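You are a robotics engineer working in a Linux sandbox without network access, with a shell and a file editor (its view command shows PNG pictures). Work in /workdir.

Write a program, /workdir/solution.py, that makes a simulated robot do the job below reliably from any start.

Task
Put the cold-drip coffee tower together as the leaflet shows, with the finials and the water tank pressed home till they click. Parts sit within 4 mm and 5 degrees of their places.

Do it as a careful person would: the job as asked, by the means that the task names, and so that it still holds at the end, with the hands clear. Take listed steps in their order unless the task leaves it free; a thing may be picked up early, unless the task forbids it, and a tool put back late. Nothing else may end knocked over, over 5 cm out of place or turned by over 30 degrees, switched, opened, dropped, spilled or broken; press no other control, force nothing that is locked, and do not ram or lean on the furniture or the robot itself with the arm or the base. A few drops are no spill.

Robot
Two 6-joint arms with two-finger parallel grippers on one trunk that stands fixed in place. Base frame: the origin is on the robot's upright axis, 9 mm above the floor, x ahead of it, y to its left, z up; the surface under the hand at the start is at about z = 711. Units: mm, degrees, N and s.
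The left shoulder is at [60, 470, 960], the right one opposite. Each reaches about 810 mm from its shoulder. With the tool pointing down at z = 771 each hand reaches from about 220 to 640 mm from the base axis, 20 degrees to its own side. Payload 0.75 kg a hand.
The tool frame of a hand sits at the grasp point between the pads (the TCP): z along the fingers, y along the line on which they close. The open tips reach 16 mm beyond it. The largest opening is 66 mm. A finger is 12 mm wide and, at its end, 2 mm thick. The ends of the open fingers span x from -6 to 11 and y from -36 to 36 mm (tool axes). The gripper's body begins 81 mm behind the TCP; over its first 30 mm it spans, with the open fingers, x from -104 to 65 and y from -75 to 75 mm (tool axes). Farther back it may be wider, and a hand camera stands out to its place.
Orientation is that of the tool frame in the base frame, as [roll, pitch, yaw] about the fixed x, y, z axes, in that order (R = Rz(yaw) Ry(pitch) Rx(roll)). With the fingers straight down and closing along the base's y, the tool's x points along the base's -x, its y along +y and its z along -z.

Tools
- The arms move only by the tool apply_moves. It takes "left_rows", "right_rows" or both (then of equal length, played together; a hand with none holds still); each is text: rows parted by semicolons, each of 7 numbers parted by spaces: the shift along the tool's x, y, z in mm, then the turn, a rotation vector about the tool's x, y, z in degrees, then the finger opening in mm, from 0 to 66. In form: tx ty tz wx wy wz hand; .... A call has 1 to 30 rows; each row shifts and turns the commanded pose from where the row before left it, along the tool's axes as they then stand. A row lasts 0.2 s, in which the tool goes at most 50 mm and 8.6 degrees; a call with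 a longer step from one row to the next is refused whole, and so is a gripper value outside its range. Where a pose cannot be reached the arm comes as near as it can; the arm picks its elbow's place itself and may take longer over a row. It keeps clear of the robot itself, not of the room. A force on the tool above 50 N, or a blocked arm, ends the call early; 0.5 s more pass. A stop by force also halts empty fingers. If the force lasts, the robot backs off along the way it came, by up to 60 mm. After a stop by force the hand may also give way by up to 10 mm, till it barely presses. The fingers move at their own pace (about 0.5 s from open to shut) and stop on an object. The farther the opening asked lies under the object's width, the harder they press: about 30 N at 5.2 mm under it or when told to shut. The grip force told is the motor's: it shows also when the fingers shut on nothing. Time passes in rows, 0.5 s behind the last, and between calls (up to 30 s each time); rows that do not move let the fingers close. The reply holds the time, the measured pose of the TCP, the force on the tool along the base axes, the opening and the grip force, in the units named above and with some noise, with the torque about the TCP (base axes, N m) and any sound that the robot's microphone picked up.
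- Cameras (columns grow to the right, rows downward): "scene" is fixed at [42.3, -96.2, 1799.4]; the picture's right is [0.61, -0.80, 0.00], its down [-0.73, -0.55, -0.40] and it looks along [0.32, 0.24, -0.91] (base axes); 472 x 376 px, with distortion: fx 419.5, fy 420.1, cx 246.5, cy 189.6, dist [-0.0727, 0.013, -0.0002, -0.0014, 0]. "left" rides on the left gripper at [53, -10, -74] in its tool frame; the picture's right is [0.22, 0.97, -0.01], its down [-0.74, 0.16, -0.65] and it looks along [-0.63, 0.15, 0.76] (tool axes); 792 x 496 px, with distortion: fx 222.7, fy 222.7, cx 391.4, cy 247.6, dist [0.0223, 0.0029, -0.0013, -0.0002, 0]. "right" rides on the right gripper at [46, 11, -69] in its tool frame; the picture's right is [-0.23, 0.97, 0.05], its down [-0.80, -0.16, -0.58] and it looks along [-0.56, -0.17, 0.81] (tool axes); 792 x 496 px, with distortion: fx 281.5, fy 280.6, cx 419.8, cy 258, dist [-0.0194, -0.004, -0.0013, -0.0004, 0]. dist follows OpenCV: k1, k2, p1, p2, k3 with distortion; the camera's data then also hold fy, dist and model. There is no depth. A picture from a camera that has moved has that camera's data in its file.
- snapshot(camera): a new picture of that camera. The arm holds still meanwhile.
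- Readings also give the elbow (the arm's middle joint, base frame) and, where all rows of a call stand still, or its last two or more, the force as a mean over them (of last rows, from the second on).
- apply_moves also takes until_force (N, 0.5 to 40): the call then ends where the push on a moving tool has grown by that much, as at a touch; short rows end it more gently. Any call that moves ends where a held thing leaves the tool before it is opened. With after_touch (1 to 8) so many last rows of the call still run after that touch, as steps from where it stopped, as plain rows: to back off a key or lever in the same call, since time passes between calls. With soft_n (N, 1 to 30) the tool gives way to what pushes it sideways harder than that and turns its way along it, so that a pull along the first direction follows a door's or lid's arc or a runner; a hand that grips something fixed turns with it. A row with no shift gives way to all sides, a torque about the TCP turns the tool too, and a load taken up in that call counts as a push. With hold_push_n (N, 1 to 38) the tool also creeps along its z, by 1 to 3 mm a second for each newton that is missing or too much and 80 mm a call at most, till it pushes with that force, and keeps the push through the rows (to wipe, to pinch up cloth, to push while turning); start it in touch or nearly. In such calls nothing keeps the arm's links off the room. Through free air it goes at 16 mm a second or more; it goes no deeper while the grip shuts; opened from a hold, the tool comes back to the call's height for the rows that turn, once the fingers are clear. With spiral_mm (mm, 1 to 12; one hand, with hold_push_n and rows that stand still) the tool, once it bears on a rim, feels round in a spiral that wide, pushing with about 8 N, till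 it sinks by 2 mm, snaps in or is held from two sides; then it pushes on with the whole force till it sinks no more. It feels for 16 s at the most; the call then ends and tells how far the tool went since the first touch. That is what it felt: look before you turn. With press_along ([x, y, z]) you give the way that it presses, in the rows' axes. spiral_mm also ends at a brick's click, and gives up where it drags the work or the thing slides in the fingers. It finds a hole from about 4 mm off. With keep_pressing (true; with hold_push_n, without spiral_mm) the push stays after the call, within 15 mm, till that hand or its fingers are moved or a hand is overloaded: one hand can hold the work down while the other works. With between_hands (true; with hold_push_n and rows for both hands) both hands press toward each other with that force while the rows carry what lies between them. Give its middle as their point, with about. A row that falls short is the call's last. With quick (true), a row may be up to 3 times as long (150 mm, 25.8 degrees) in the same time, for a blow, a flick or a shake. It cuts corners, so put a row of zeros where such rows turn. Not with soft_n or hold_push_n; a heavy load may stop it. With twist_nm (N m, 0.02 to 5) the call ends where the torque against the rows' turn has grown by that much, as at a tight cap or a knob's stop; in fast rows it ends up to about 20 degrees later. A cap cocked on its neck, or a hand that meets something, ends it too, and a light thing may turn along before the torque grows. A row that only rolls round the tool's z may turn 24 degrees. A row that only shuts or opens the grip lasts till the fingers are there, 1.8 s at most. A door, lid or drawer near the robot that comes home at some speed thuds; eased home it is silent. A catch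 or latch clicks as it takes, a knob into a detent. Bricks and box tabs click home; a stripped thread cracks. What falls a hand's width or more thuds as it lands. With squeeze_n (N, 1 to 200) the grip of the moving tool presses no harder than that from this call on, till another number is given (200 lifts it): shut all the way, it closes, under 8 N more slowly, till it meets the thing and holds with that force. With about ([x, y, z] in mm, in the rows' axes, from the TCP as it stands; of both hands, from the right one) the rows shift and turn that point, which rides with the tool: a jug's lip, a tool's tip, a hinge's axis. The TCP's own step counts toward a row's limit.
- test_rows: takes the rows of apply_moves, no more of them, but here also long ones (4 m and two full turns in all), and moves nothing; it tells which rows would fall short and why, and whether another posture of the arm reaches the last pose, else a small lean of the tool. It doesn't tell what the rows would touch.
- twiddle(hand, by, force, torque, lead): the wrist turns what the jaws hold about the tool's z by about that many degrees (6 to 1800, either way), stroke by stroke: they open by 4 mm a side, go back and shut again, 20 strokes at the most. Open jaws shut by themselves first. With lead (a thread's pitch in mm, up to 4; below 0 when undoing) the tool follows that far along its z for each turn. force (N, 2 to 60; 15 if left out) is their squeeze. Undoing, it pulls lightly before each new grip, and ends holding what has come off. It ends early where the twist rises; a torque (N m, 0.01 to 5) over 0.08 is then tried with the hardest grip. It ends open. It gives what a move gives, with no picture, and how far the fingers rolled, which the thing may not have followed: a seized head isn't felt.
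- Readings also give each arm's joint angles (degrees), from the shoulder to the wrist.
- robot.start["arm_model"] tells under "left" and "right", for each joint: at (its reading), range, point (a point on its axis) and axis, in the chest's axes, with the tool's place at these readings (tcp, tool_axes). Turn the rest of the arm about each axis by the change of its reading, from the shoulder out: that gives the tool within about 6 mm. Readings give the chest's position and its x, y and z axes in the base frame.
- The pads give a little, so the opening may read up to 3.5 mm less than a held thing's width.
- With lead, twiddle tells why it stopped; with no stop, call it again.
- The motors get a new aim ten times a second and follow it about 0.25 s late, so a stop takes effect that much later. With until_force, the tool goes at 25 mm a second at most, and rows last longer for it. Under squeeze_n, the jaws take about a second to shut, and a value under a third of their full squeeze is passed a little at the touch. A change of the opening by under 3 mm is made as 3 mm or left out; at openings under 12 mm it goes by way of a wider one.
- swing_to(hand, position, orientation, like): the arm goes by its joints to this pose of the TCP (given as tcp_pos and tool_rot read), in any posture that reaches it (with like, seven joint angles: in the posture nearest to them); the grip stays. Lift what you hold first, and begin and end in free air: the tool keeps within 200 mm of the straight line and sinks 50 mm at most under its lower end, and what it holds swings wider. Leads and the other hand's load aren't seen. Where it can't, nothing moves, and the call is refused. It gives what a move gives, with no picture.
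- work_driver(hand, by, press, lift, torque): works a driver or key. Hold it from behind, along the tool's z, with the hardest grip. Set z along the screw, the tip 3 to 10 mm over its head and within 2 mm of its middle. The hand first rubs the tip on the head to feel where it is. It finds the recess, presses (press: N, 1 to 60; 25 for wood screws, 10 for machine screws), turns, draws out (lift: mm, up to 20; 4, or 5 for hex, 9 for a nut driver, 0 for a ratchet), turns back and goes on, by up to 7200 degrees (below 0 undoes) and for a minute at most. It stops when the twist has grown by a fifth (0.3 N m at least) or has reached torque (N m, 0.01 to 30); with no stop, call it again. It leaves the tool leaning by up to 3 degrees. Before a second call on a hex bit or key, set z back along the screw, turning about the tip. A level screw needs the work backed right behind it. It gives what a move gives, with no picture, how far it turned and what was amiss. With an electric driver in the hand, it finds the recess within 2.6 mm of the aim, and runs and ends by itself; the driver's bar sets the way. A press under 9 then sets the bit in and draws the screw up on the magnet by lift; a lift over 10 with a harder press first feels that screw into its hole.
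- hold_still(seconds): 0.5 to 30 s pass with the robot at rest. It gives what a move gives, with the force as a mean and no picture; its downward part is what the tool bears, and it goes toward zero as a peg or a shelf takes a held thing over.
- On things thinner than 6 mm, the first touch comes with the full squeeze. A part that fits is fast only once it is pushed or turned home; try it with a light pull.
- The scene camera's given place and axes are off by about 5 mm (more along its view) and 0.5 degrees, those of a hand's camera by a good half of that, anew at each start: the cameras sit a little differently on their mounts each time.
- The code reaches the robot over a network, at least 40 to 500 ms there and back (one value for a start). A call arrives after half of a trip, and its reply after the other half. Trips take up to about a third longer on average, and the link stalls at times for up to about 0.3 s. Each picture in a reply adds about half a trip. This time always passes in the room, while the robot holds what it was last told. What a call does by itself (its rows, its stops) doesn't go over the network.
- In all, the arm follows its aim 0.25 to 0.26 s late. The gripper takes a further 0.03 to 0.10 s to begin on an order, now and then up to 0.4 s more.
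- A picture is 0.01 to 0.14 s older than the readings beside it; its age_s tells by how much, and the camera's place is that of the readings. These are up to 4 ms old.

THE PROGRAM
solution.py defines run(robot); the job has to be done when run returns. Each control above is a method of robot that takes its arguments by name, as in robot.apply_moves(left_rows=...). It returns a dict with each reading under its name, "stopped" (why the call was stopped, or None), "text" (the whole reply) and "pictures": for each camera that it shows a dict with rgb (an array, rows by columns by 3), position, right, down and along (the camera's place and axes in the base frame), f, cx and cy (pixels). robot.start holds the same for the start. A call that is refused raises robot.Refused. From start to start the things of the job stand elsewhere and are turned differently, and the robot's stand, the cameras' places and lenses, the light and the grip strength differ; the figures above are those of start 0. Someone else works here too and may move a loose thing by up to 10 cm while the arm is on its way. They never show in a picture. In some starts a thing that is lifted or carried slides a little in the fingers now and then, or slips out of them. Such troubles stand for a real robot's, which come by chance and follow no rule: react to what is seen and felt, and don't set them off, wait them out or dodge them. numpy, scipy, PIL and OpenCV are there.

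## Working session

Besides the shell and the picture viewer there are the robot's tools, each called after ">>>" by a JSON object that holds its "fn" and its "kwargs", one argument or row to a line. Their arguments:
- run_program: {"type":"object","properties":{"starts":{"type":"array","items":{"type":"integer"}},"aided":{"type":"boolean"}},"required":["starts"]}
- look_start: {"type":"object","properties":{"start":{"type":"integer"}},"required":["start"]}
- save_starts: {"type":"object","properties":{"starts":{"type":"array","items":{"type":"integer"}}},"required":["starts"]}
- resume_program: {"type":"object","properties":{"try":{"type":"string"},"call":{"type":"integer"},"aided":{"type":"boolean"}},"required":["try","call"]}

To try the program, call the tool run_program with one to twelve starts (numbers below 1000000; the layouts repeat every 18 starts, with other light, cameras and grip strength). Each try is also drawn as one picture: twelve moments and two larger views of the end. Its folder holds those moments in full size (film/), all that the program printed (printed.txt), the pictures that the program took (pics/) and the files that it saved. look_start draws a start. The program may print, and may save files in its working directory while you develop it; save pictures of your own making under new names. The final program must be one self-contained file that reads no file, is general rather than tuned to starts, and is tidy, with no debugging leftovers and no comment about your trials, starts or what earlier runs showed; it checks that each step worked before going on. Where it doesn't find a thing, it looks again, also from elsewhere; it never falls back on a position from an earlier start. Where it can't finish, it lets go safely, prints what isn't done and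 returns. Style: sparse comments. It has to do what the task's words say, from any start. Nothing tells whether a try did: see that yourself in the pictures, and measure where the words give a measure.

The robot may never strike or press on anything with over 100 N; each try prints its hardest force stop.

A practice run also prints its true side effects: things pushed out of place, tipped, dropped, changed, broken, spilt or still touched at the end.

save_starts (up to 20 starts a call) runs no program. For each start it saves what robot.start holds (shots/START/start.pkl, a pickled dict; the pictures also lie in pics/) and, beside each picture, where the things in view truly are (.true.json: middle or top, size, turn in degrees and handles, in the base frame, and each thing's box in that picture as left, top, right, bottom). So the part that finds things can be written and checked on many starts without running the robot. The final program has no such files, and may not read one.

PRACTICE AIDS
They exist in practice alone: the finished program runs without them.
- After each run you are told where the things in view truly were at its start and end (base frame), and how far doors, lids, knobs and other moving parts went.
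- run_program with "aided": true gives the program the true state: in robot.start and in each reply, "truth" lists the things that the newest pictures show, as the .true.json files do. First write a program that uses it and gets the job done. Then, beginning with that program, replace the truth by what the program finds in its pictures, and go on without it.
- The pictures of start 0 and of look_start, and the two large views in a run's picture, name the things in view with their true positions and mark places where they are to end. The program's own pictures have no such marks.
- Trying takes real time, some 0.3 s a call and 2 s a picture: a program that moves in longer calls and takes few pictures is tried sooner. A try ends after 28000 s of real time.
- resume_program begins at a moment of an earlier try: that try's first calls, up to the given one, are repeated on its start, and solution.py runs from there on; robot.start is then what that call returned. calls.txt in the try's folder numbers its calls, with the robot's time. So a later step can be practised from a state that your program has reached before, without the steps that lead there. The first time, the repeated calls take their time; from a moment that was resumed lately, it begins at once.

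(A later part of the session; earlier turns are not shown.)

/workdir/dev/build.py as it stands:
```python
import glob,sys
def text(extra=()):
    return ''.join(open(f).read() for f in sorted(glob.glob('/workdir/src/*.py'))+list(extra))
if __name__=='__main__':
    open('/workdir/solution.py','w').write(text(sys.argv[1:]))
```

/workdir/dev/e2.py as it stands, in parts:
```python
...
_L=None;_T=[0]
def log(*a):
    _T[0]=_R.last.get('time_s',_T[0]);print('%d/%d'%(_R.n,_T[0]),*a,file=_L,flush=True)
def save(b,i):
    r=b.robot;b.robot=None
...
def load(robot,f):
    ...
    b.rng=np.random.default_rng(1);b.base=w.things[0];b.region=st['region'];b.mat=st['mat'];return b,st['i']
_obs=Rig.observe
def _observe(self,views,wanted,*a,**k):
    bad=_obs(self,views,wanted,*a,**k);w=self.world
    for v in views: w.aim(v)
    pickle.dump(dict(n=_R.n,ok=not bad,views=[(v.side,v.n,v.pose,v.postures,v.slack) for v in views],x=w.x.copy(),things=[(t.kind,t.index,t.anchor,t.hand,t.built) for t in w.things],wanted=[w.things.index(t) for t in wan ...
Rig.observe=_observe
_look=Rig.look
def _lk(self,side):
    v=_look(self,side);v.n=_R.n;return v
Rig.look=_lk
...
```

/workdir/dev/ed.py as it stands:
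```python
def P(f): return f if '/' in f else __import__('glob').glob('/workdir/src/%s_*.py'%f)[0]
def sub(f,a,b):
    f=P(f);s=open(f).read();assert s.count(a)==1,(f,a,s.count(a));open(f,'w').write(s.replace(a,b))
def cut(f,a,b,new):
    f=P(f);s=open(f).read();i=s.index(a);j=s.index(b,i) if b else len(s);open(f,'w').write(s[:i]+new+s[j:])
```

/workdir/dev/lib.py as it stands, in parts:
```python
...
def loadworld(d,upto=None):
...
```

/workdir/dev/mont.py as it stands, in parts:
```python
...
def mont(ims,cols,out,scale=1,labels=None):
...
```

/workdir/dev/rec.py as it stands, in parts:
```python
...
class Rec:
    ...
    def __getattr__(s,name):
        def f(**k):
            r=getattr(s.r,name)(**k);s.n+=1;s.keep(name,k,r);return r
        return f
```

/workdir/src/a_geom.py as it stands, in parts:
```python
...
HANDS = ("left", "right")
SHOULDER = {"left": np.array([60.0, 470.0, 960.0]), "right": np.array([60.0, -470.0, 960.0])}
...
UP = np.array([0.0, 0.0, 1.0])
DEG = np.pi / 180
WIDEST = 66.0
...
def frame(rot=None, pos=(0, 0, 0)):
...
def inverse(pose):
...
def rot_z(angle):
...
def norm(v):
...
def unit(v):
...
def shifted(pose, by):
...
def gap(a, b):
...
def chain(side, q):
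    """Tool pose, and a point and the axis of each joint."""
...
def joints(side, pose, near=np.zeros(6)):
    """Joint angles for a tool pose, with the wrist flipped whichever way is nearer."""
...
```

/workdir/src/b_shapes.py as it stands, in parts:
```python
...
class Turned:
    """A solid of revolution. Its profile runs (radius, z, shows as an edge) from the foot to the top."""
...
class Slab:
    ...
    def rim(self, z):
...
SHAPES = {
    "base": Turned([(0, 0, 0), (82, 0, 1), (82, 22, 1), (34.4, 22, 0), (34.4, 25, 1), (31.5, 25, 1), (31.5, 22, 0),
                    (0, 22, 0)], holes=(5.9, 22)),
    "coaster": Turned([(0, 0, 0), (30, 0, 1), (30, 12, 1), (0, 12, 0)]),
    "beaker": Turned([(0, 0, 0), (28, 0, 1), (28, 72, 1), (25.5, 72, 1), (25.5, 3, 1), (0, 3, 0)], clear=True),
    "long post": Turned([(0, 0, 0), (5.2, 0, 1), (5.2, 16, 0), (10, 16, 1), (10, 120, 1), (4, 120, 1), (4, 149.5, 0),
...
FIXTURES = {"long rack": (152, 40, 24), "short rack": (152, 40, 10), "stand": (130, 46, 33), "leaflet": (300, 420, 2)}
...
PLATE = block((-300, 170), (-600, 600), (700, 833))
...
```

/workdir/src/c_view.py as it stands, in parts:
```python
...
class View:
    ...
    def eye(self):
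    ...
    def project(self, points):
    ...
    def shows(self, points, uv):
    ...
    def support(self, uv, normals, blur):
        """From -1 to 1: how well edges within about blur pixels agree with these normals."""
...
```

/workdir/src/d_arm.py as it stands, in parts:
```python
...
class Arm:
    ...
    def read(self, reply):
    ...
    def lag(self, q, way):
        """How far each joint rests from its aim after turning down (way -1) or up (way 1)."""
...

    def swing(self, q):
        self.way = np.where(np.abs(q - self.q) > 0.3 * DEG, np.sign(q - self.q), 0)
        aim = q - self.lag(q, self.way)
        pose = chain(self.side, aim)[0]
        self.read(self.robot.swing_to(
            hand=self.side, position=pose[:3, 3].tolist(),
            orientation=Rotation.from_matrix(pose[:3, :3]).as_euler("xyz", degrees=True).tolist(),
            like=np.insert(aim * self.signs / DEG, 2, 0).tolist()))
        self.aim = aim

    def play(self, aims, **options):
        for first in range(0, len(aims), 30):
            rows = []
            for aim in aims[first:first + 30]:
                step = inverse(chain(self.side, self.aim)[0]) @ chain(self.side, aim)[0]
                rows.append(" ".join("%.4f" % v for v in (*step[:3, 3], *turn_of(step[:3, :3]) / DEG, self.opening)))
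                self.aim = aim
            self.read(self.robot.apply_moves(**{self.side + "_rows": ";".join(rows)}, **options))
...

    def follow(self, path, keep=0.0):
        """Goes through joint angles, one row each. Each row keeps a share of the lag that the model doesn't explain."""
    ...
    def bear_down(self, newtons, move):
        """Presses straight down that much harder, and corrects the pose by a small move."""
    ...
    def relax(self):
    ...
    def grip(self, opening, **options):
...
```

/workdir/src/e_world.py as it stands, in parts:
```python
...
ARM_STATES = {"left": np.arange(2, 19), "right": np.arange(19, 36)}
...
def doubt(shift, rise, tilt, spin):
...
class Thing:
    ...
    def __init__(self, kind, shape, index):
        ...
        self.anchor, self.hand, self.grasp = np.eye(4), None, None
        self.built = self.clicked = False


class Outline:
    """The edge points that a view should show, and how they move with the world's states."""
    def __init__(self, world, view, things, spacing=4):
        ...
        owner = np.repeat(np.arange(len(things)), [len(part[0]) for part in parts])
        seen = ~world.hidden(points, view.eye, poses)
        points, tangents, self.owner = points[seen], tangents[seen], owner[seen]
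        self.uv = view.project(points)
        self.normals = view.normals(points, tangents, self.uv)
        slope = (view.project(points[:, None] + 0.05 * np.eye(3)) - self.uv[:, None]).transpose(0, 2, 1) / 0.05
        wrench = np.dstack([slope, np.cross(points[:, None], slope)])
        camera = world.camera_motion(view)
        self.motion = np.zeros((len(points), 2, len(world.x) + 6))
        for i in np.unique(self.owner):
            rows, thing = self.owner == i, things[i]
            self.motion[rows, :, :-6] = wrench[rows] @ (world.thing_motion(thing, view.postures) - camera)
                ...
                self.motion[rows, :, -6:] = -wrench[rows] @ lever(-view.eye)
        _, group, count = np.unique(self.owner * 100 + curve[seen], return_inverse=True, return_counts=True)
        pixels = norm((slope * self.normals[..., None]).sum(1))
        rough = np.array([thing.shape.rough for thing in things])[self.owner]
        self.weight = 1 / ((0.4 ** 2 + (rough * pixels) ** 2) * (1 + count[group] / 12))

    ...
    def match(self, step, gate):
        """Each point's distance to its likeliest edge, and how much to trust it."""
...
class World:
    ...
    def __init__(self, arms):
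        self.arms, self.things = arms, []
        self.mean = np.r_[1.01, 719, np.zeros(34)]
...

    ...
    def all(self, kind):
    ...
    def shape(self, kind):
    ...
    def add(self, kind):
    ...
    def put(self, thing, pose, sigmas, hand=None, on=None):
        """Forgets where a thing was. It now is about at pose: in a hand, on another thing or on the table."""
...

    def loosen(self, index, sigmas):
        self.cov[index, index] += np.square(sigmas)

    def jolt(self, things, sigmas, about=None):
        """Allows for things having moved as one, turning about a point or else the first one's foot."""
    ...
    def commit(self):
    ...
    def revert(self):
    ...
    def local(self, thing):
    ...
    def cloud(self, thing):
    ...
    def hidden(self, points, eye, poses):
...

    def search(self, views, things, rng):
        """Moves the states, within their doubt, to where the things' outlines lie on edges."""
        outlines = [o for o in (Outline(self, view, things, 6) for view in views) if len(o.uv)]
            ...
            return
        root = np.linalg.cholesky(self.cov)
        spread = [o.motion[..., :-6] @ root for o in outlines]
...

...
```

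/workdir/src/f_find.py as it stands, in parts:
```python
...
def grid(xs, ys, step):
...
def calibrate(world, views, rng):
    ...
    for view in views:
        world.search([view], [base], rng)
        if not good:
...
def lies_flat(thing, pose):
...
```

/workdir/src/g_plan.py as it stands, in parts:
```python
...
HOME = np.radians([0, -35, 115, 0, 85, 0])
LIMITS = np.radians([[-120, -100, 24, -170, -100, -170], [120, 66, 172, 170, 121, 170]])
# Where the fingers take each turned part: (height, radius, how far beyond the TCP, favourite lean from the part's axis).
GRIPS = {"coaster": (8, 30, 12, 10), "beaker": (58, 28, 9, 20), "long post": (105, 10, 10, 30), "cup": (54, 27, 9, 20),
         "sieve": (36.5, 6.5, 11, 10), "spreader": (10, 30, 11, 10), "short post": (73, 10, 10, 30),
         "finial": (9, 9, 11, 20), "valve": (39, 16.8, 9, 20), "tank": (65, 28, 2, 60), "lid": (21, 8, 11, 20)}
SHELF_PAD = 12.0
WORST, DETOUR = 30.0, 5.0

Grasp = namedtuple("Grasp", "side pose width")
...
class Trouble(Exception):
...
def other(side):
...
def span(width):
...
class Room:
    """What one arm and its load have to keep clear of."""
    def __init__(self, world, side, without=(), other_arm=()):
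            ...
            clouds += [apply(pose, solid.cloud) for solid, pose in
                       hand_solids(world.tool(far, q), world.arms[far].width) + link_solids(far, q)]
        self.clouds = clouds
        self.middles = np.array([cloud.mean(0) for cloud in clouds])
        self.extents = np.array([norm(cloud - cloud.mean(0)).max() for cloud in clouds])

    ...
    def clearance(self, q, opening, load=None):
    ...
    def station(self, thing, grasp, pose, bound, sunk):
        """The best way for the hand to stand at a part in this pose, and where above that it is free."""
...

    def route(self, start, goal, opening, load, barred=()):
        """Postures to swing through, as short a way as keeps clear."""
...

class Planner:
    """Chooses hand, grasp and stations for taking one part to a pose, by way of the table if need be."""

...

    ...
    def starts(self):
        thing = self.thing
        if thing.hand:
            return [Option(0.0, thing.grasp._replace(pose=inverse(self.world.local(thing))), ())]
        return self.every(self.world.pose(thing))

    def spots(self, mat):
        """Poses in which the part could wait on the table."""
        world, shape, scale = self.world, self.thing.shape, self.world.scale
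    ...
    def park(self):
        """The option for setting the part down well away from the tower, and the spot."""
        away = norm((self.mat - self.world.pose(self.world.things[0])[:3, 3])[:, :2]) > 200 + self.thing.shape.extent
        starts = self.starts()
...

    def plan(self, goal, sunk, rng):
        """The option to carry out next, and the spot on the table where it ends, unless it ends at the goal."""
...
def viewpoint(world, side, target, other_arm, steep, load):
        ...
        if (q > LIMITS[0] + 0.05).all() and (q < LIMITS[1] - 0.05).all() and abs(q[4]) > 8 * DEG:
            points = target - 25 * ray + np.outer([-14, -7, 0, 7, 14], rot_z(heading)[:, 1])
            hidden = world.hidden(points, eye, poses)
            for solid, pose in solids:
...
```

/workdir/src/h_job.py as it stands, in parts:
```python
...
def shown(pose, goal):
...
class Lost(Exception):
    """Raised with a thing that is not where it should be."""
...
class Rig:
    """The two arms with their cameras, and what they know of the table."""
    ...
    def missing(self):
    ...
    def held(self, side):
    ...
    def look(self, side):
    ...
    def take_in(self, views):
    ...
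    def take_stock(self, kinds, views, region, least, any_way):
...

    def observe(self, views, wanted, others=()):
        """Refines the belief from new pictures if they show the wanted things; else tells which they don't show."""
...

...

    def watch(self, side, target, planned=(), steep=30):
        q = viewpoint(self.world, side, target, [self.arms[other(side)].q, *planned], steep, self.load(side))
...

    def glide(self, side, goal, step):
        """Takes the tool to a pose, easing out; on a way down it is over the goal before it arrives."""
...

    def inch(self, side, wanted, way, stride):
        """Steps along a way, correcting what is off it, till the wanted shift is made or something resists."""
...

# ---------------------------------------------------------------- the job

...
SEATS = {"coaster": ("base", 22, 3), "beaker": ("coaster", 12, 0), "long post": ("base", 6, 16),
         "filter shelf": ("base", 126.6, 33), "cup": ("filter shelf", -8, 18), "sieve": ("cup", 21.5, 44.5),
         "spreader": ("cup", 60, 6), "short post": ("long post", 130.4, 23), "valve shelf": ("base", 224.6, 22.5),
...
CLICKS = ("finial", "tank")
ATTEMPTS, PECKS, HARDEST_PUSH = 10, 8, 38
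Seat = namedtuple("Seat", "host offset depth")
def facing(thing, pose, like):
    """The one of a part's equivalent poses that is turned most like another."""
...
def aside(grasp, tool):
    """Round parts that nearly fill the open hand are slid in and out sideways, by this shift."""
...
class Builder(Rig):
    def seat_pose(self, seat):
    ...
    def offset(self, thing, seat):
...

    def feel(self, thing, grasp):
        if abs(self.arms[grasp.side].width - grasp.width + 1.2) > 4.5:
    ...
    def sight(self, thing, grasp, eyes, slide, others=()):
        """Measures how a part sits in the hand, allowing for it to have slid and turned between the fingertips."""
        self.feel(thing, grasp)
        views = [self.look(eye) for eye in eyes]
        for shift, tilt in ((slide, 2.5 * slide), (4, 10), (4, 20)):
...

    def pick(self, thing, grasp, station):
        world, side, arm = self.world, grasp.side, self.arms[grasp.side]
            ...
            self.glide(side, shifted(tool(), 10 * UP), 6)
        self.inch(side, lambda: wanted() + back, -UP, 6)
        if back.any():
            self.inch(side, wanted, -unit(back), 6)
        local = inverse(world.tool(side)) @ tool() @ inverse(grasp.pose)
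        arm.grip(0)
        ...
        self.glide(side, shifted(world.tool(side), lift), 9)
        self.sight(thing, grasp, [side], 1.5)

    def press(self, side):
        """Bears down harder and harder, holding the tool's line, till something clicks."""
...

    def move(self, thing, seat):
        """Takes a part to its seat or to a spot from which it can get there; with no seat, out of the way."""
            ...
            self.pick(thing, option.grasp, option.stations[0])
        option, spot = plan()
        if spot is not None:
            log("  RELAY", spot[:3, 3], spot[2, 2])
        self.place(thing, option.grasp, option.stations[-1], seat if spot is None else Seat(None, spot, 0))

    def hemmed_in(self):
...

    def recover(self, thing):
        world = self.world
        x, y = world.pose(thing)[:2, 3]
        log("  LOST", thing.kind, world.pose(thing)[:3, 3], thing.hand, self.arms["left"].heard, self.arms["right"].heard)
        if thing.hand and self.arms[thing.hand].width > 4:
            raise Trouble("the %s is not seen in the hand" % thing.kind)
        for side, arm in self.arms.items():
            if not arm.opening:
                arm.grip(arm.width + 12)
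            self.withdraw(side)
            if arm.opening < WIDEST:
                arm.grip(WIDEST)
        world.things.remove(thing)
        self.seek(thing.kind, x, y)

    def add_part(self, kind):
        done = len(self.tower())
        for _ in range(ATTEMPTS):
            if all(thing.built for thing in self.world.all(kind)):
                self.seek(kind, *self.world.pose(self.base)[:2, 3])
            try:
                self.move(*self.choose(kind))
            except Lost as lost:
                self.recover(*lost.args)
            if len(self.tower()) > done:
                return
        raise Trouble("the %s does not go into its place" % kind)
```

View /workdir/v/a.png

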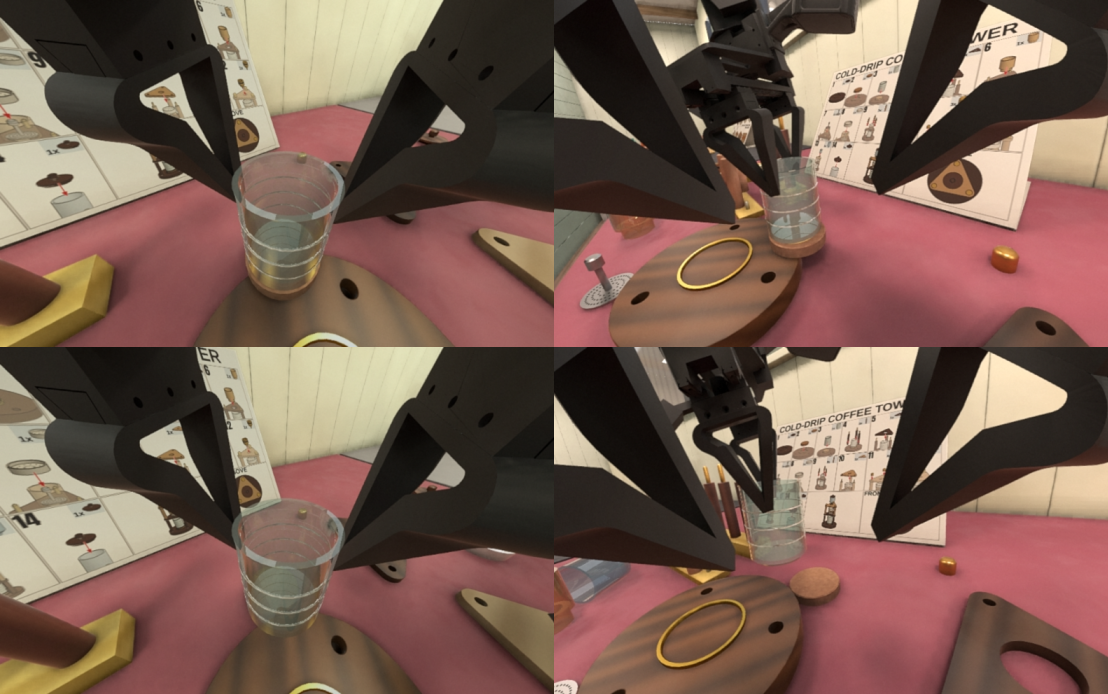

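```bash
cd /workdir
python3 - <<'E'
exec(open('/workdir/dev/ed.py').read())
cut('b','    "beaker": Turned','    "filter shelf"','''    "beaker": Turned([(0, 0, 0), (28, 0, 0), *((28, ring + edge, 1) for ring in (22.7, 37.7, 52.7) for edge in (-0.7, 0.7)),
                      (28, 74, 1), (25.5, 74, 1), (25.5, 5, 1), (0, 5, 0)], clear=True),
    "long post": Turned([(0, 0, 0), (5.2, 0, 1), (5.2, 15.3, 0), (10, 15.3, 1), (10, 120.3, 1), (4, 120.3, 1),
                         (4, 149.5, 0), (1.5, 153, 1), (0, 153, 0)]),
''')
sub('e','''        _, group, count = np.unique(self.owner * 100 + curve[seen], return_inverse=True, return_counts=True)
        pixels = norm((slope * self.normals[..., None]).sum(1))''','''        _, group, count = np.unique(self.owner * 100 + curve[seen], return_inverse=True, return_counts=True)
        self.pixels = norm((slope * self.normals[..., None]).sum(1))''')
sub('e','(rough * pixels)','(rough * self.pixels)')
sub('e','''        seen = ~world.hidden(points, view.eye, poses)
        points, tangents, self.owner = points[seen], tangents[seen], owner[seen]
        self.uv = view.project(points)
        self.normals = view.normals(points, tangents, self.uv)
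''','''        uv = view.project(points)
        normals = view.normals(points, tangents, uv)
        seen = np.flatnonzero(~world.hidden(points, view.eye, poses))
        # Where the edges of two things run together, neither can claim what the picture shows.
        pairs = seen[cKDTree(np.c_[uv, 8 * normals * normals[:, :1]][seen]).query_pairs(2.8, output_type="ndarray")]
        seen = np.setdiff1d(seen, pairs[owner[pairs[:, 0]] != owner[pairs[:, 1]]])
        points, self.uv, self.normals, self.owner = points[seen], uv[seen], normals[seen], owner[seen]
''')
sub('e','''    def search(self, views, things, rng):
        """Moves the states, within their doubt, to where''','''    def search(self, views, things, cov, rng):
        """Moves the states, within their doubt, to where''')
sub('e','np.linalg.cholesky(self.cov)','np.linalg.cholesky(cov)')
sub('f','world.search([view], [base], rng)','world.search([view], [base], world.cov, rng)')
sub('e','self.arms, self.things = arms, []','self.arms, self.things, self.shunned = arms, [], []')
sub('e','self.built = self.clicked = False','self.built = self.clicked = self.vouched = False')
sub('e','''    def loosen(self''','''    def carry(self, things, motion):
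        for thing in things:
            thing.anchor = motion @ self.local(thing)
            self.x[thing.index] = self.mean[thing.index] = 0

    def loosen(self''')
sub('e','''    def search(self''','''    def support(self, views, things, blur):
        """For each thing, the sum of edge support along its outline, and how many points of that are seen from near."""
        total = np.zeros((2, len(things)))
        for view in views:
            outline = Outline(self, view, things)
            near = outline.pixels > 0.6
            for row, values in zip(total, (view.support(outline.uv, outline.normals, blur) * near, near)):
                row += np.bincount(outline.owner, values, len(things))
        return total

    def search(self''')
sub('g','''        self.clouds = clouds
''','''        self.clouds = clouds = clouds + world.shunned
''')
sub('g','''world.arms[far].width)
    for distance''','''world.arms[far].width) + [(PLATE, np.eye(4))]
    for distance''')
sub('g','''            points = target - 25 * ray + np.outer([-14, -7, 0, 7, 14], rot_z(heading)[:, 1])
''','''            points = target - 25 * ray + SIGHT_LINES @ rot_z(heading).T
''')
sub('g','SHELF_PAD = 12.0\n','SHELF_PAD = 12.0\nSIGHT_LINES = np.array([(0, -14, 0), (0, -7, 0), (0, 0, 0), (0, 7, 0), (0, 14, 0), (-20, 0, -15), (-40, 0, -20)])\n')
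sub('g','"coaster": (8, 30, 12, 10)','"coaster": (9.3, 30, 12, 10)')
sub('g','self.world.pose(self.world.things[0])','self.world.pose(self.world.all("base")[0])')

cut('h','    def observe(self','    def watch','''    def match(self, views, group, others, cov):
        """Fits a group of things from where they should be, and from where a search puts them if that is much better."""
        world = self.world

        def fit():
            for view in views:
                view.slack = np.zeros(6)
            found = world.fit(views, group + others)
            shares, counts = np.array([found[thing] for thing in group]).T
            return shares / [USUAL_MATCH.get(thing.kind, 0.6) for thing in group] @ counts / max(counts.sum(), 20)

        start = world.x
        quality, kept = fit(), (world.x, world.posterior)
        if quality < 0.85:
            world.x = start
            world.search(views, group, cov, self.rng)
            searched = fit()
            log("    searched %.2f %.2f" % (quality, searched))
            if searched > quality + 0.1:
                return searched
            world.x, world.posterior = kept
        return quality

    def observe(self, views, thing, tower=()):
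        """Refines the belief from new pictures, if they show the thing about where it should be."""
        world, tower = self.world, [part for part in tower if part is not thing]
        standing = self.match(views, tower, [], world.cov) if tower else 1
        if standing < LEAST_MATCH:
            log("  obs tower %.2f BAD" % standing)
            world.revert()
            raise Lost(self.base)
        quality = self.match(views, [thing], tower, world.posterior if tower else world.cov)
        log("  obs %s %.2f tower %.2f" % (thing.kind, quality, standing), "BAD" * bool(quality < LEAST_MATCH))
        if quality < LEAST_MATCH:
            world.revert()
            return False
        world.commit()
        return True

    def strays(self, views):
        """The things that these views should show clearly, and don't."""
        things = [thing for thing in self.world.things
                  if not (thing.hand or thing.vouched or thing.built and thing is not self.base)]
        found = self.world.support(views, things, 3)
        log("   near", *["%s %.2f/%d" % (t.kind, s / c, c) for t, s, c in zip(things, *found) if c > 20 and s < 0.3 * c])
        return [thing for thing, support, count in zip(things, *found)
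                if count > 15 + thing.shape.extent / 2 and support < 0.14 * count]

    def confirm(self, thing, side):
        """Checks that a loose part and its neighbours still lie where they were, and measures the part afresh."""
        world, views = self.world, [self.look(side)]
        world.loosen(thing.index, doubt(2.5, 0.3, 0.3, 3) if lies_flat(thing, world.pose(thing)) else doubt(2.5, 1.5, 2, 4))
        for stray in self.strays(views) if self.observe(views, thing) else [thing]:
            raise Lost(stray)

    def searches(self, middle):
        """Looks round a place, then farther and farther off. Yields the views, their region and the least likeness."""
        views, (x, y) = [], middle[:2]
        ring = [(x - 90, y), (x + 60, y + 110), (x + 60, y - 110)]
        everywhere = grid((300, 700), self.region[1], 240).reshape(-1, 3)[:, :2]
        for reach, least, spots in ((150, 0.33, [(x, y)]), (240, 0.28, ring), (1500, 0.22, everywhere)):
            for spot, side in itertools.product(spots, HANDS):
                if norm(spot - SHOULDER[side][:2]) < 800 and self.watch(side, np.r_[spot, self.world.table], steep=60):
                    self.arms[side].rest()
                    views.append(self.look(side))
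            yield views, np.clip([(x - reach, x + reach), (y - reach, y + reach)], *np.array(self.region).T[..., None]), least

    def seek(self, kind, middle):
        """Finds a thing that is missing, and with it any others that prove to have moved."""
        world = self.world
        for views, region, least in self.searches(middle):
            strays = [thing for thing in self.strays(views) if not thing.built]
            world.things = [thing for thing in world.things if thing not in strays]
            found = self.take_stock([kind] + [thing.kind for thing in strays], views, region, least, True)
            for thing in found + strays:
                thing.vouched = True
                log("  found" if thing in found else "  stray", thing.kind, world.pose(thing)[:3, 3], world.pose(thing)[2, 2].round(2))
                if thing in found and thing.kind in SHAPES:
                    self.observe(views, thing)
                elif thing in strays and thing.kind != kind and thing.kind in self.missing():
                    world.things.append(thing)
            if any(thing.kind == kind for thing in found):
                return True
            if kind in FIXTURES:
                break
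        return False

    def seek_tower(self):
        world, tower = self.world, self.tower()
        for views, region, least in self.searches(world.pose(self.base)[:3, 3]):
            rest = world.things = [thing for thing in world.things if not thing.built]
            found = self.take_stock(["base"], views, region, least, False)
            world.things = tower + [thing for thing in rest if thing not in found]
            if found:
                old, fits = world.pose(self.base), []
                for angle in np.radians(np.arange(-60, 60, 3)):
                    pose = frame(rot_z(angle) @ old[:3, :3], np.r_[world.pose(found[0])[:2, 3], old[2, 3]])
                    world.carry(tower, pose @ inverse(world.pose(self.base)))
                    fits.append((world.support(views, tower, 1.5)[0].sum(), angle, pose))
                world.carry(tower, max(fits)[2] @ inverse(world.pose(self.base)))
                world.jolt(tower, doubt(3, 0.1, 0.02, 3))
                log("  found tower", world.pose(self.base)[:3, 3], max(fits)[1] / DEG)
                if self.match(views, tower, [], world.cov) > LEAST_MATCH:
                    world.commit()
                    self.base.vouched = True
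                    return
                world.revert()
        raise Trouble("the tower is nowhere in sight")

    def travel(self, side, goal):
        """Swings an arm to a posture, round whatever is in the way."""
        arm, world, barred = self.arms[side], self.world, []
        room = Room(world, side, other_arm=[self.arms[other(side)].q])
        while np.abs(goal - arm.q).max() > 4 * DEG:
            if len(barred) > 3:
                raise Trouble("the %s arm is blocked" % side)
            world.loosen(ARM_STATES[side][:9], [0.06 * DEG] * 6 + [0.5] * 3)
            for q in room.route(arm.q, goal, arm.width, self.load(side), barred, self.rng):
                arm.swing(q)
                self.feel(self.held(side))
                if np.abs(q - arm.q).max() > 4 * DEG:
                    log("  swing STOP", arm.stopped, (q - arm.q) / DEG)
                    barred.append(q)
                    break

    def feel(self, thing):
        """Checks by the grip's width that a part is between the fingers."""
        if thing and abs(self.arms[thing.grasp.side].width - thing.grasp.width + 0.5) > 5:
            log("  WIDTH", self.arms[thing.grasp.side].width)
            raise Lost(thing)

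''')
cut('h','    def inch','# ---------------------------------------------------------------- the job','''    def inch(self, side, wanted, way, stride, firm=False):
        """Steps along a way, correcting what is off it, till the wanted shift is made or something resists."""
        arm, pushes, owed = self.arms[side], [1.0], 0.0
        while wanted() @ way > 0.7 and len(pushes) < 40:
            ahead = wanted() @ way
            step, off = min(ahead + 0.3, np.clip(ahead / 2, 2.2, stride)), wanted() - ahead * way
            arm.shift(step * way + off * max(0, 1 - 0.7 * firm / (norm(off) + 1e-6)))
            owed = 0.7 * max(owed, 0) + step - ahead + wanted() @ way
            rise = -arm.force @ way - np.median(pushes)
            pushes.append(-arm.force @ way)
            log("      inch", wanted().round(1), "step %.1f owed %.1f" % (step, owed), arm.force, arm.stopped or "")
            if arm.stopped or owed > 4 + firm or (rise > 3 + 3 * firm and owed > 0.8 and len(pushes) > 2):
                return False
        return True


''')
sub('h','''

def log(*a):''','''
# How much of a part's outline usually matches edges, where that isn't 0.6; and the share of it that counts as seen.
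USUAL_MATCH = {"coaster": 0.5, "beaker": 0.38, "cup": 0.4, "finial": 0.42, "valve": 0.45, "tank": 0.36}
LEAST_MATCH = 0.5


def log(*a):''')
cut('h','SEATS = ','CLICKS','''SEATS = {"coaster": ("base", 21.8, 3), "beaker": ("coaster", 12, 0), "long post": ("base", 6.8, 15.3),
         "filter shelf": ("base", 127.7, 32.5), "cup": ("filter shelf", -8, 18), "sieve": ("cup", 22, 44),
         "spreader": ("cup", 60.3, 6), "short post": ("long post", 131.2, 22), "valve shelf": ("base", 226.4, 22),
         "finial": ("short post", 98, 12), "valve": ("valve shelf", -16, 26), "tank": ("valve", 34, 14),
         "lid": ("tank", 86, 5)}
''')
cut('h','    def feel(self, thing, grasp)','    def pick','''    def sight(self, thing, eyes, slide, tower=()):
        """Measures how a part sits in the hand, allowing for it to have slid and turned between the fingertips."""
        self.feel(thing)
        views = [self.look(eye) for eye in eyes]
        for shift, tilt in ((slide, 2.5 * slide), (4, 10), (4, 20)):
            self.world.jolt([thing], np.r_[shift, slide / 3, shift, np.radians([tilt / 3, tilt, tilt / 3])], 10 * UP)
            if self.observe(views, thing, tower):
                log("  in hand", shown(self.world.local(thing), inverse(thing.grasp.pose)))
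                return
        raise Lost(thing)

''')
sub('h','''        self.inch(side, lambda: wanted() + back, -UP, 6)
        if back.any():
            self.inch(side, wanted, -unit(back), 6)
''','''        if not self.inch(side, lambda: wanted() + back, -UP, 6) and wanted()[2] < -3:
            self.glide(side, station.above, 9)
            return
        if back.any():
            self.inch(side, wanted, -unit(back), 6, firm=True)
''')
sub('h','''        self.feel(thing, grasp)
        local[1''','''        self.feel(thing)
        local[1''')
sub('h','self.sight(thing, grasp, [side], 1.5)','self.sight(thing, [side], 1.5)')
cut('h','    def press','    def move(self','''    def clicked(self):
        return any(sound in arm.heard for arm in self.arms.values() for sound in ("snap", "click"))

    def press(self, thing, seat):
        """Bears down harder and harder, holding the tool's line, till the part clicks; takes a new grip if it doesn't."""
        world, side, arm = self.world, thing.hand, self.arms[thing.hand]
        line = world.tool(side)
        for again in range(3):
            if again:
                arm.grip(span(thing.grasp.width))
                self.glide(side, shifted(line, 6 * UP), 4)
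                self.inch(side, lambda: gap(world.tool(side), line)[:3], -UP, 3)
                arm.grip(0)
            for _ in range(18):
                if self.clicked() or arm.force[2] > HARDEST_PUSH:
                    break
                arm.bear_down(4.5, gap(world.tool(side), line) * [0.7, 0.7, 0, 0.7, 0.7, 0.7])
                log("      press", shown(world.tool(side), line), arm.force, arm.width, arm.heard, arm.stopped or "")
                if arm.stopped or self.offset(thing, seat)[2] < -6:
                    break
            arm.relax()
            if self.clicked():
                thing.clicked = True
                return

    def insert(self, thing, station, seat, eyes):
        """Lowers a held part into its seat, drawing back and looking afresh whenever it meets a rim."""
        world, side, arm = self.world, thing.hand, self.arms[thing.hand]
        tower = self.tower() if seat.host else []
        for each in self.arms.values():
            each.heard = ""
        for peck in range(PECKS):
            goal = facing(thing, self.seat_pose(seat), station.pose @ world.local(thing))
            height = np.clip(self.offset(thing, seat)[2], 0, seat.depth) + 8
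            self.glide(side, shifted(goal, height * UP) @ inverse(world.local(thing)), 8)
            self.sight(thing, eyes, 0.6 if peck else 0.3, tower)
            if norm(self.offset(thing, seat)[3:]) > 1.2 * DEG:
                self.glide(side, shifted(goal, (height - 1) * UP) @ inverse(world.local(thing)), 4)
            probe = self.rng.normal(size=3) * [1, 1, 0] * min(0.25 * peck, 0.9) * bool(seat.depth)
            entered = self.inch(side, lambda: probe + max(seat.depth - 4, 0) * UP - self.offset(thing, seat)[:3], -UP, 2.5)
            if not (entered and self.inch(side, lambda: -self.offset(thing, seat)[:3], -UP, 6, firm=True)):
                arm.relax()
            world.jolt(self.tower(), doubt(0.5, 0.05, 0.02, 0.3))
            self.feel(thing)
            log("  at", peck, shown(world.pose(thing), goal))
            if self.offset(thing, seat)[2] < max(3 + 0.3 * peck, seat.depth / 2):
                if not seat.host:
                    return True
                if thing.kind in CLICKS:
                    self.press(thing, seat)
                    return True
                self.sight(thing, eyes, 0.3, tower)
                log("  seen at", self.offset(thing, seat) / [1, 1, 1, DEG, DEG, DEG])
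                if self.sits(thing, seat, 1.8 + 0.25 * peck) or (seat.depth > 9 and self.offset(thing, seat)[2] < 3 + 2 * peck):
                    return True
        return False

    def place(self, thing, station, seat):
        world, grasp, side, arm = self.world, thing.grasp, thing.hand, self.arms[thing.hand]
        self.travel(other(side), HOME)
        self.travel(side, world.joints(side, station.above, station.q))
        mouth = self.seat_pose(seat)[:3, 3] + seat.depth * UP
        eyes = HANDS if seat.host and self.watch(other(side), mouth, [station.q]) else [side]
        arm.rest()
        for part in self.tower():
            world.loosen(part.index, doubt(0.3, 0.1, 0.15, 0.1))
        self.sight(thing, eyes, 1.5, self.tower() if seat.host else [])
        if not self.insert(thing, station, seat, eyes):
            self.glide(side, station.above, 9)
            return
        pose, lift = world.pose(thing), gap(station.pose, station.above)[:3]
        arm.grip(span(grasp.width))
        world.put(thing, pose, doubt(1.5, 2, 1.5, 1), on=seat.host)
        away = shifted(world.tool(side), aside(grasp, world.tool(side)))
        if aside(grasp, away).any():
            self.glide(side, shifted(away, 2 * UP), 5)
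        self.glide(side, shifted(away, lift), 9)
        arm.grip(WIDEST)
        if seat.host:
            seen = self.observe([self.look(eye) for eye in eyes], thing, self.tower())
            log("  end", self.offset(thing, seat) / [1, 1, 1, DEG, DEG, DEG])
            thing.built = thing.clicked or (seen and self.sits(thing, seat, 5 if thing.kind in CLICKS else 3))

''')
sub('h','''        option, spot = plan()
        if spot is not None:
            log("  RELAY", spot[:3, 3], spot[2, 2])
        self.place(thing, option.grasp, option.stations[-1], seat if spot is None else Seat(None, spot, 0))
''','''        if thing.hand:
            option, spot = plan()
            if spot is not None:
                log("  RELAY", spot[:3, 3], spot[2, 2])
            self.place(thing, option.stations[-1], seat if spot is None else Seat(None, spot, 0))
''')
cut('h','    def recover',None,'''    def recover(self, thing):
        """Finds a thing again that was moved or has slipped, keeping high over all the places where it may be."""
        world = self.world
        middle, height = world.cloud(thing).mean(0), np.ptp(world.cloud(thing)[:, 2])
        log("  LOST", thing.kind, middle, thing.hand, self.arms["left"].heard, self.arms["right"].heard)
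        if thing.hand and self.arms[thing.hand].width > 4:
            raise Trouble("the %s is not seen in the hand" % thing.kind)
        if thing.built:
            height = max(world.cloud(part)[:, 2].max() for part in self.tower()) - world.table
        else:
            world.things.remove(thing)
        area = grid((-200, 201), (-200, 201), 20).reshape(-1, 3)
        world.shunned = [area[norm(area) < 90 + thing.shape.radius] + np.r_[middle[:2], world.table + height]]
        try:
            for side, arm in self.arms.items():
                if not arm.opening and not self.held(side):
                    arm.grip(arm.width + 12)
                self.withdraw(side)
                if 0 < arm.opening < WIDEST:
                    arm.grip(WIDEST)
            if thing.built:
                self.seek_tower()
            elif not self.seek(thing.kind, middle) and thing.kind in FIXTURES:
                thing.vouched = True
                world.things.append(thing)
        except Lost as lost:
            self.recover(*lost.args)
        finally:
            world.shunned = []

    def add_part(self, kind):
        done = len(self.tower())
        for _ in range(ATTEMPTS):
            if all(thing.built for thing in self.world.all(kind)) and not self.seek(kind, self.world.pose(self.base)[:3, 3]):
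                raise Trouble("the %s is nowhere in sight" % kind)
            try:
                self.move(*self.choose(kind))
            except Lost as lost:
                self.recover(*lost.args)
            if len(self.tower()) > done:
                return
        raise Trouble("the %s does not go into its place" % kind)
''')
cut('d','    def swing','    def play','''    def swing(self, q):
        """Goes to a posture straight through joint space; by rows where the robot won't swing."""
        way = np.where(np.abs(q - self.q) > 0.3 * DEG, np.sign(q - self.q), 0)
        aim = q - self.lag(q, way)
        pose = chain(self.side, aim)[0]
        try:
            self.read(self.robot.swing_to(
                hand=self.side, position=pose[:3, 3].tolist(),
                orientation=Rotation.from_matrix(pose[:3, :3]).as_euler("xyz", degrees=True).tolist(),
                like=np.insert(aim * self.signs / DEG, 2, 0).tolist()))
            self.way, self.aim = way, self.q - self.lag(self.q, 0) if self.stopped else aim
        except self.robot.Refused as refusal:
            log("  refused", refusal, self.q / DEG, q / DEG)
            if q[4] * self.q[4] > 0:
                self.follow(list(np.linspace(self.q, q, int(np.abs(q - self.q) @ [35, 35, 25, 12, 12, 12]) + 3)[1:]), keep=0.7)

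''')
cut('g','    def route','class Planner','''    def route(self, start, goal, opening, load, barred, rng):
        """Postures to swing through, with as wide a margin as there is room for."""
        world, side, stops = self.world, self.side, []
        for q in (start, goal):
            tool = world.tool(side, q)
            for rise, back in ((60, 0), (130, 0), (130, 50), (230, 0), (220, 100), (40, 110), (130, 200)):
                stops.append(world.joints(side, shifted(tool, rise * UP - back * rot_z(q[0])[:, 0]), q))
            stops += [np.r_[q[0], HOME[1:]], np.r_[q[0], HOME[1:3], q[3:]], np.r_[q[0], np.radians([-35, 95, 0, 70, 0])]]
        for margin in (35, 24, 14):
            stops = [q for q in stops if (q > LIMITS[0]).all() and (q < LIMITS[1]).all()]
            way = self.shortest([start, goal] + stops, opening, load, barred, margin)
            if way:
                return way
            stops += [q + 0.25 * rng.normal(size=6) for q in stops[:20]]
        raise Trouble("the %s arm has no free way" % side)

    def shortest(self, nodes, opening, load, barred, margin):
        """The shortest way from the first posture to the second by way of the others, or None."""
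        free = [min(margin, self.clearance(q, opening, load) - 5) for q in nodes[:2]] + [margin] * len(nodes)
        blocked = [any(np.allclose(q, bad, atol=0.03) for bad in barred) for q in nodes]

        def clear(a, b):
            path = np.linspace(nodes[a], nodes[b], int(np.abs(nodes[b] - nodes[a]) @ [20, 20, 15, 8, 8, 4]) + 3)
            track = np.array([chain(self.side, q)[0][:3, 3] for q in path])
            needed = np.minimum(free[a] + 0.1 * norm(track - track[0]), free[b] + 0.1 * norm(track - track[-1]))
            return (track[:, 2].min() > track[[0, -1], 2].min() - 40
                    and all(self.clearance(q, opening, load) >= min(least, margin) for q, least in zip(path, needed)))

        queue, reached = [(0.0, 0.0, [0])], set()
        while queue:
            _, length, way = heapq.heappop(queue)
            if way[-1] in reached or (len(way) > 1 and not clear(*way[-2:])):
                continue
            if way[-1] == 1:
                return [nodes[i] for i in way[1:]]
            reached.add(way[-1])
            for i, q in enumerate(nodes):
                if not blocked[i] or (i == 1 and len(way) > 1):
                    further = length + 0.5 + np.abs(q - nodes[way[-1]]).max()
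                    heapq.heappush(queue, (further + np.abs(nodes[1] - q).max(), further, way + [i]))
        return None


''')
cut('dev/e2.py','_obs=Rig','_look=Rig','''_obs=Rig.observe
def _observe(self,views,thing,tower=()):
    w=self.world;prior=(w.mean.copy(),w.cov.copy());ok=None
    try: ok=_obs(self,views,thing,tower);return ok
    finally:
        for v in views: w.aim(v)
        pickle.dump(dict(n=_R.n,ok=ok,views=[(v.side,v.n,v.pose,v.postures,v.slack) for v in views],x=w.x.copy(),things=[(t.kind,t.index,t.anchor,t.hand,t.built) for t in w.things],wanted=[w.things.index(thing)],tower=len(tower),prior=prior,mounts={h:a.mount for h,a in self.arms.items()}),_O);_O.flush()
Rig.observe=_observe
''')
sub('dev/rec.py','''            r=getattr''','''            s.tries+=1
            if s.tries>2400 or time.time()-s.t0>3000: raise SystemError('watchdog')
            r=getattr''')
sub('dev/rec.py','s.n=0;','s.n=s.tries=0;s.t0=time.time();')
E
python3 dev/build.py dev/rec.py dev/e2.py; cd dev; export OMP_NUM_THREADS=1 OPENBLAS_NUM_THREADS=1; python3 - <<'E'
exec(open("/workdir/dev/lib.py").read())
ims=[]
for s in (3,10):
    w,V,tr=loadworld(f'../runs/008_start{s}')
    b=Builder.__new__(Builder);b.world=w;b.arms=w.arms;b.rng=np.random.default_rng(0);b.robot=None
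    L=likeness;seen={}
    def likeness(w,k,p,V):
        r=L(w,k,p,V);seen[k,tuple(p[:2,3].round().tolist()),round(float(p[2,2]),1)]=max(r,seen.get((k,tuple(p[:2,3].round().tolist()),round(float(p[2,2]),1)),0));return r
    b.take_in(V);likeness=L
    for k in ('valve','tank','finial','beaker'): print(s,k,[(a[1:],round(float(r),2)) for a,r in sorted(seen.items(),key=lambda e:-e[1]) if a[0]==k][:5])
    ims.append(cv2.resize(cv2.imread(f'../runs/008_start{s}/film/'+sorted(__import__('os').listdir(f'../runs/008_start{s}/film'))[-1]),None,fx=1.3,fy=1.3))
    for a in w.arms.values(): a.robot=None
    for v in V: v.fields={0:v.fields[0]}
    pickle.dump((b,V),open(f'/tmp/v{s}.pkl','wb'))
mont(ims,2,'../v/a.png')
E
```

```text
Traceback (most recent call last):
  File "<stdin>", line 9, in <module>
  File "/workdir/src/h_job.py", line 84, in take_in
    self.take_stock([kind for kind in ORDER if kind != "tank"], views, self.region, 0.3, False)
    ~~~~~~~~~~~~~~~^^^^^^^^^^^^^^^^^^^^^^^^^^^^^^^^^^^^^^^^^^^^^^^^^^^^^^^^^^^^^^^^^^^^^^^^^^^^
  File "/workdir/src/h_job.py", line 98, in take_stock
    for kind, pose in identify(world, kinds, views, region, self.rng, least, any_way):
                      ~~~~~~~~^^^^^^^^^^^^^^^^^^^^^^^^^^^^^^^^^^^^^^^^^^^^^^^^^^^^^^^
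  File "/workdir/src/f_find.py", line 176, in identify
    for pose in candidates(world, kind, rest, views, region, rng)]
                ~~~~~~~~~~^^^^^^^^^^^^^^^^^^^^^^^^^^^^^^^^^^^^^^^
  File "/workdir/src/f_find.py", line 145, in candidates
    score = rate(world, shape, *poses(guesses), views, 5 if period else 3, 4)
  File "/workdir/src/f_find.py", line 95, in rate
    support, weight = sum(evidence(view, shape, world.scale, rots, places, blur, every) for view in views)
                      ~~~^^^^^^^^^^^^^^^^^^^^^^^^^^^^^^^^^^^^^^^^^^^^^^^^^^^^^^^^^^^^^^^^^^^^^^^^^^^^^^^^^
  File "/workdir/src/f_find.py", line 95, in <genexpr>
    support, weight = sum(evidence(view, shape, world.scale, rots, places, blur, every) for view in views)
                          ~~~~~~~~^^^^^^^^^^^^^^^^^^^^^^^^^^^^^^^^^^^^^^^^^^^^^^^^^^^^^
  File "/workdir/src/f_find.py", line 30, in evidence
    points, tangents = shape.sketch(rots[i], places[i], view.eye, every)
                       ~~~~~~~~~~~~^^^^^^^^^^^^^^^^^^^^^^^^^^^^^^^^^^^^^
  File "/workdir/src/b_shapes.py", line 63, in sketch
    self.sketches = np.array([self.seen_from(self.middle + 350 * rot_y(a)[:, 2])
                              ~~~~~~~~~~~~~~^^^^^^^^^^^^^^^^^^^^^^^^^^^^^^^^^^^^
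  File "/workdir/src/b_shapes.py", line 84, in seen_from
    keep = thinned(np.flatnonzero(~self.hides(points, eye)), SKETCH_POINTS)
  File "/workdir/src/b_shapes.py", line 28, in thinned
    return array[((np.arange(count) + 0.5) * len(array) / count).astype(int)]
           ~~~~~^^^^^^^^^^^^^^^^^^^^^^^^^^^^^^^^^^^^^^^^^^^^^^^^^^^^^^^^^^^^^
IndexError: index 0 is out of bounds for axis 0 with size 0
```

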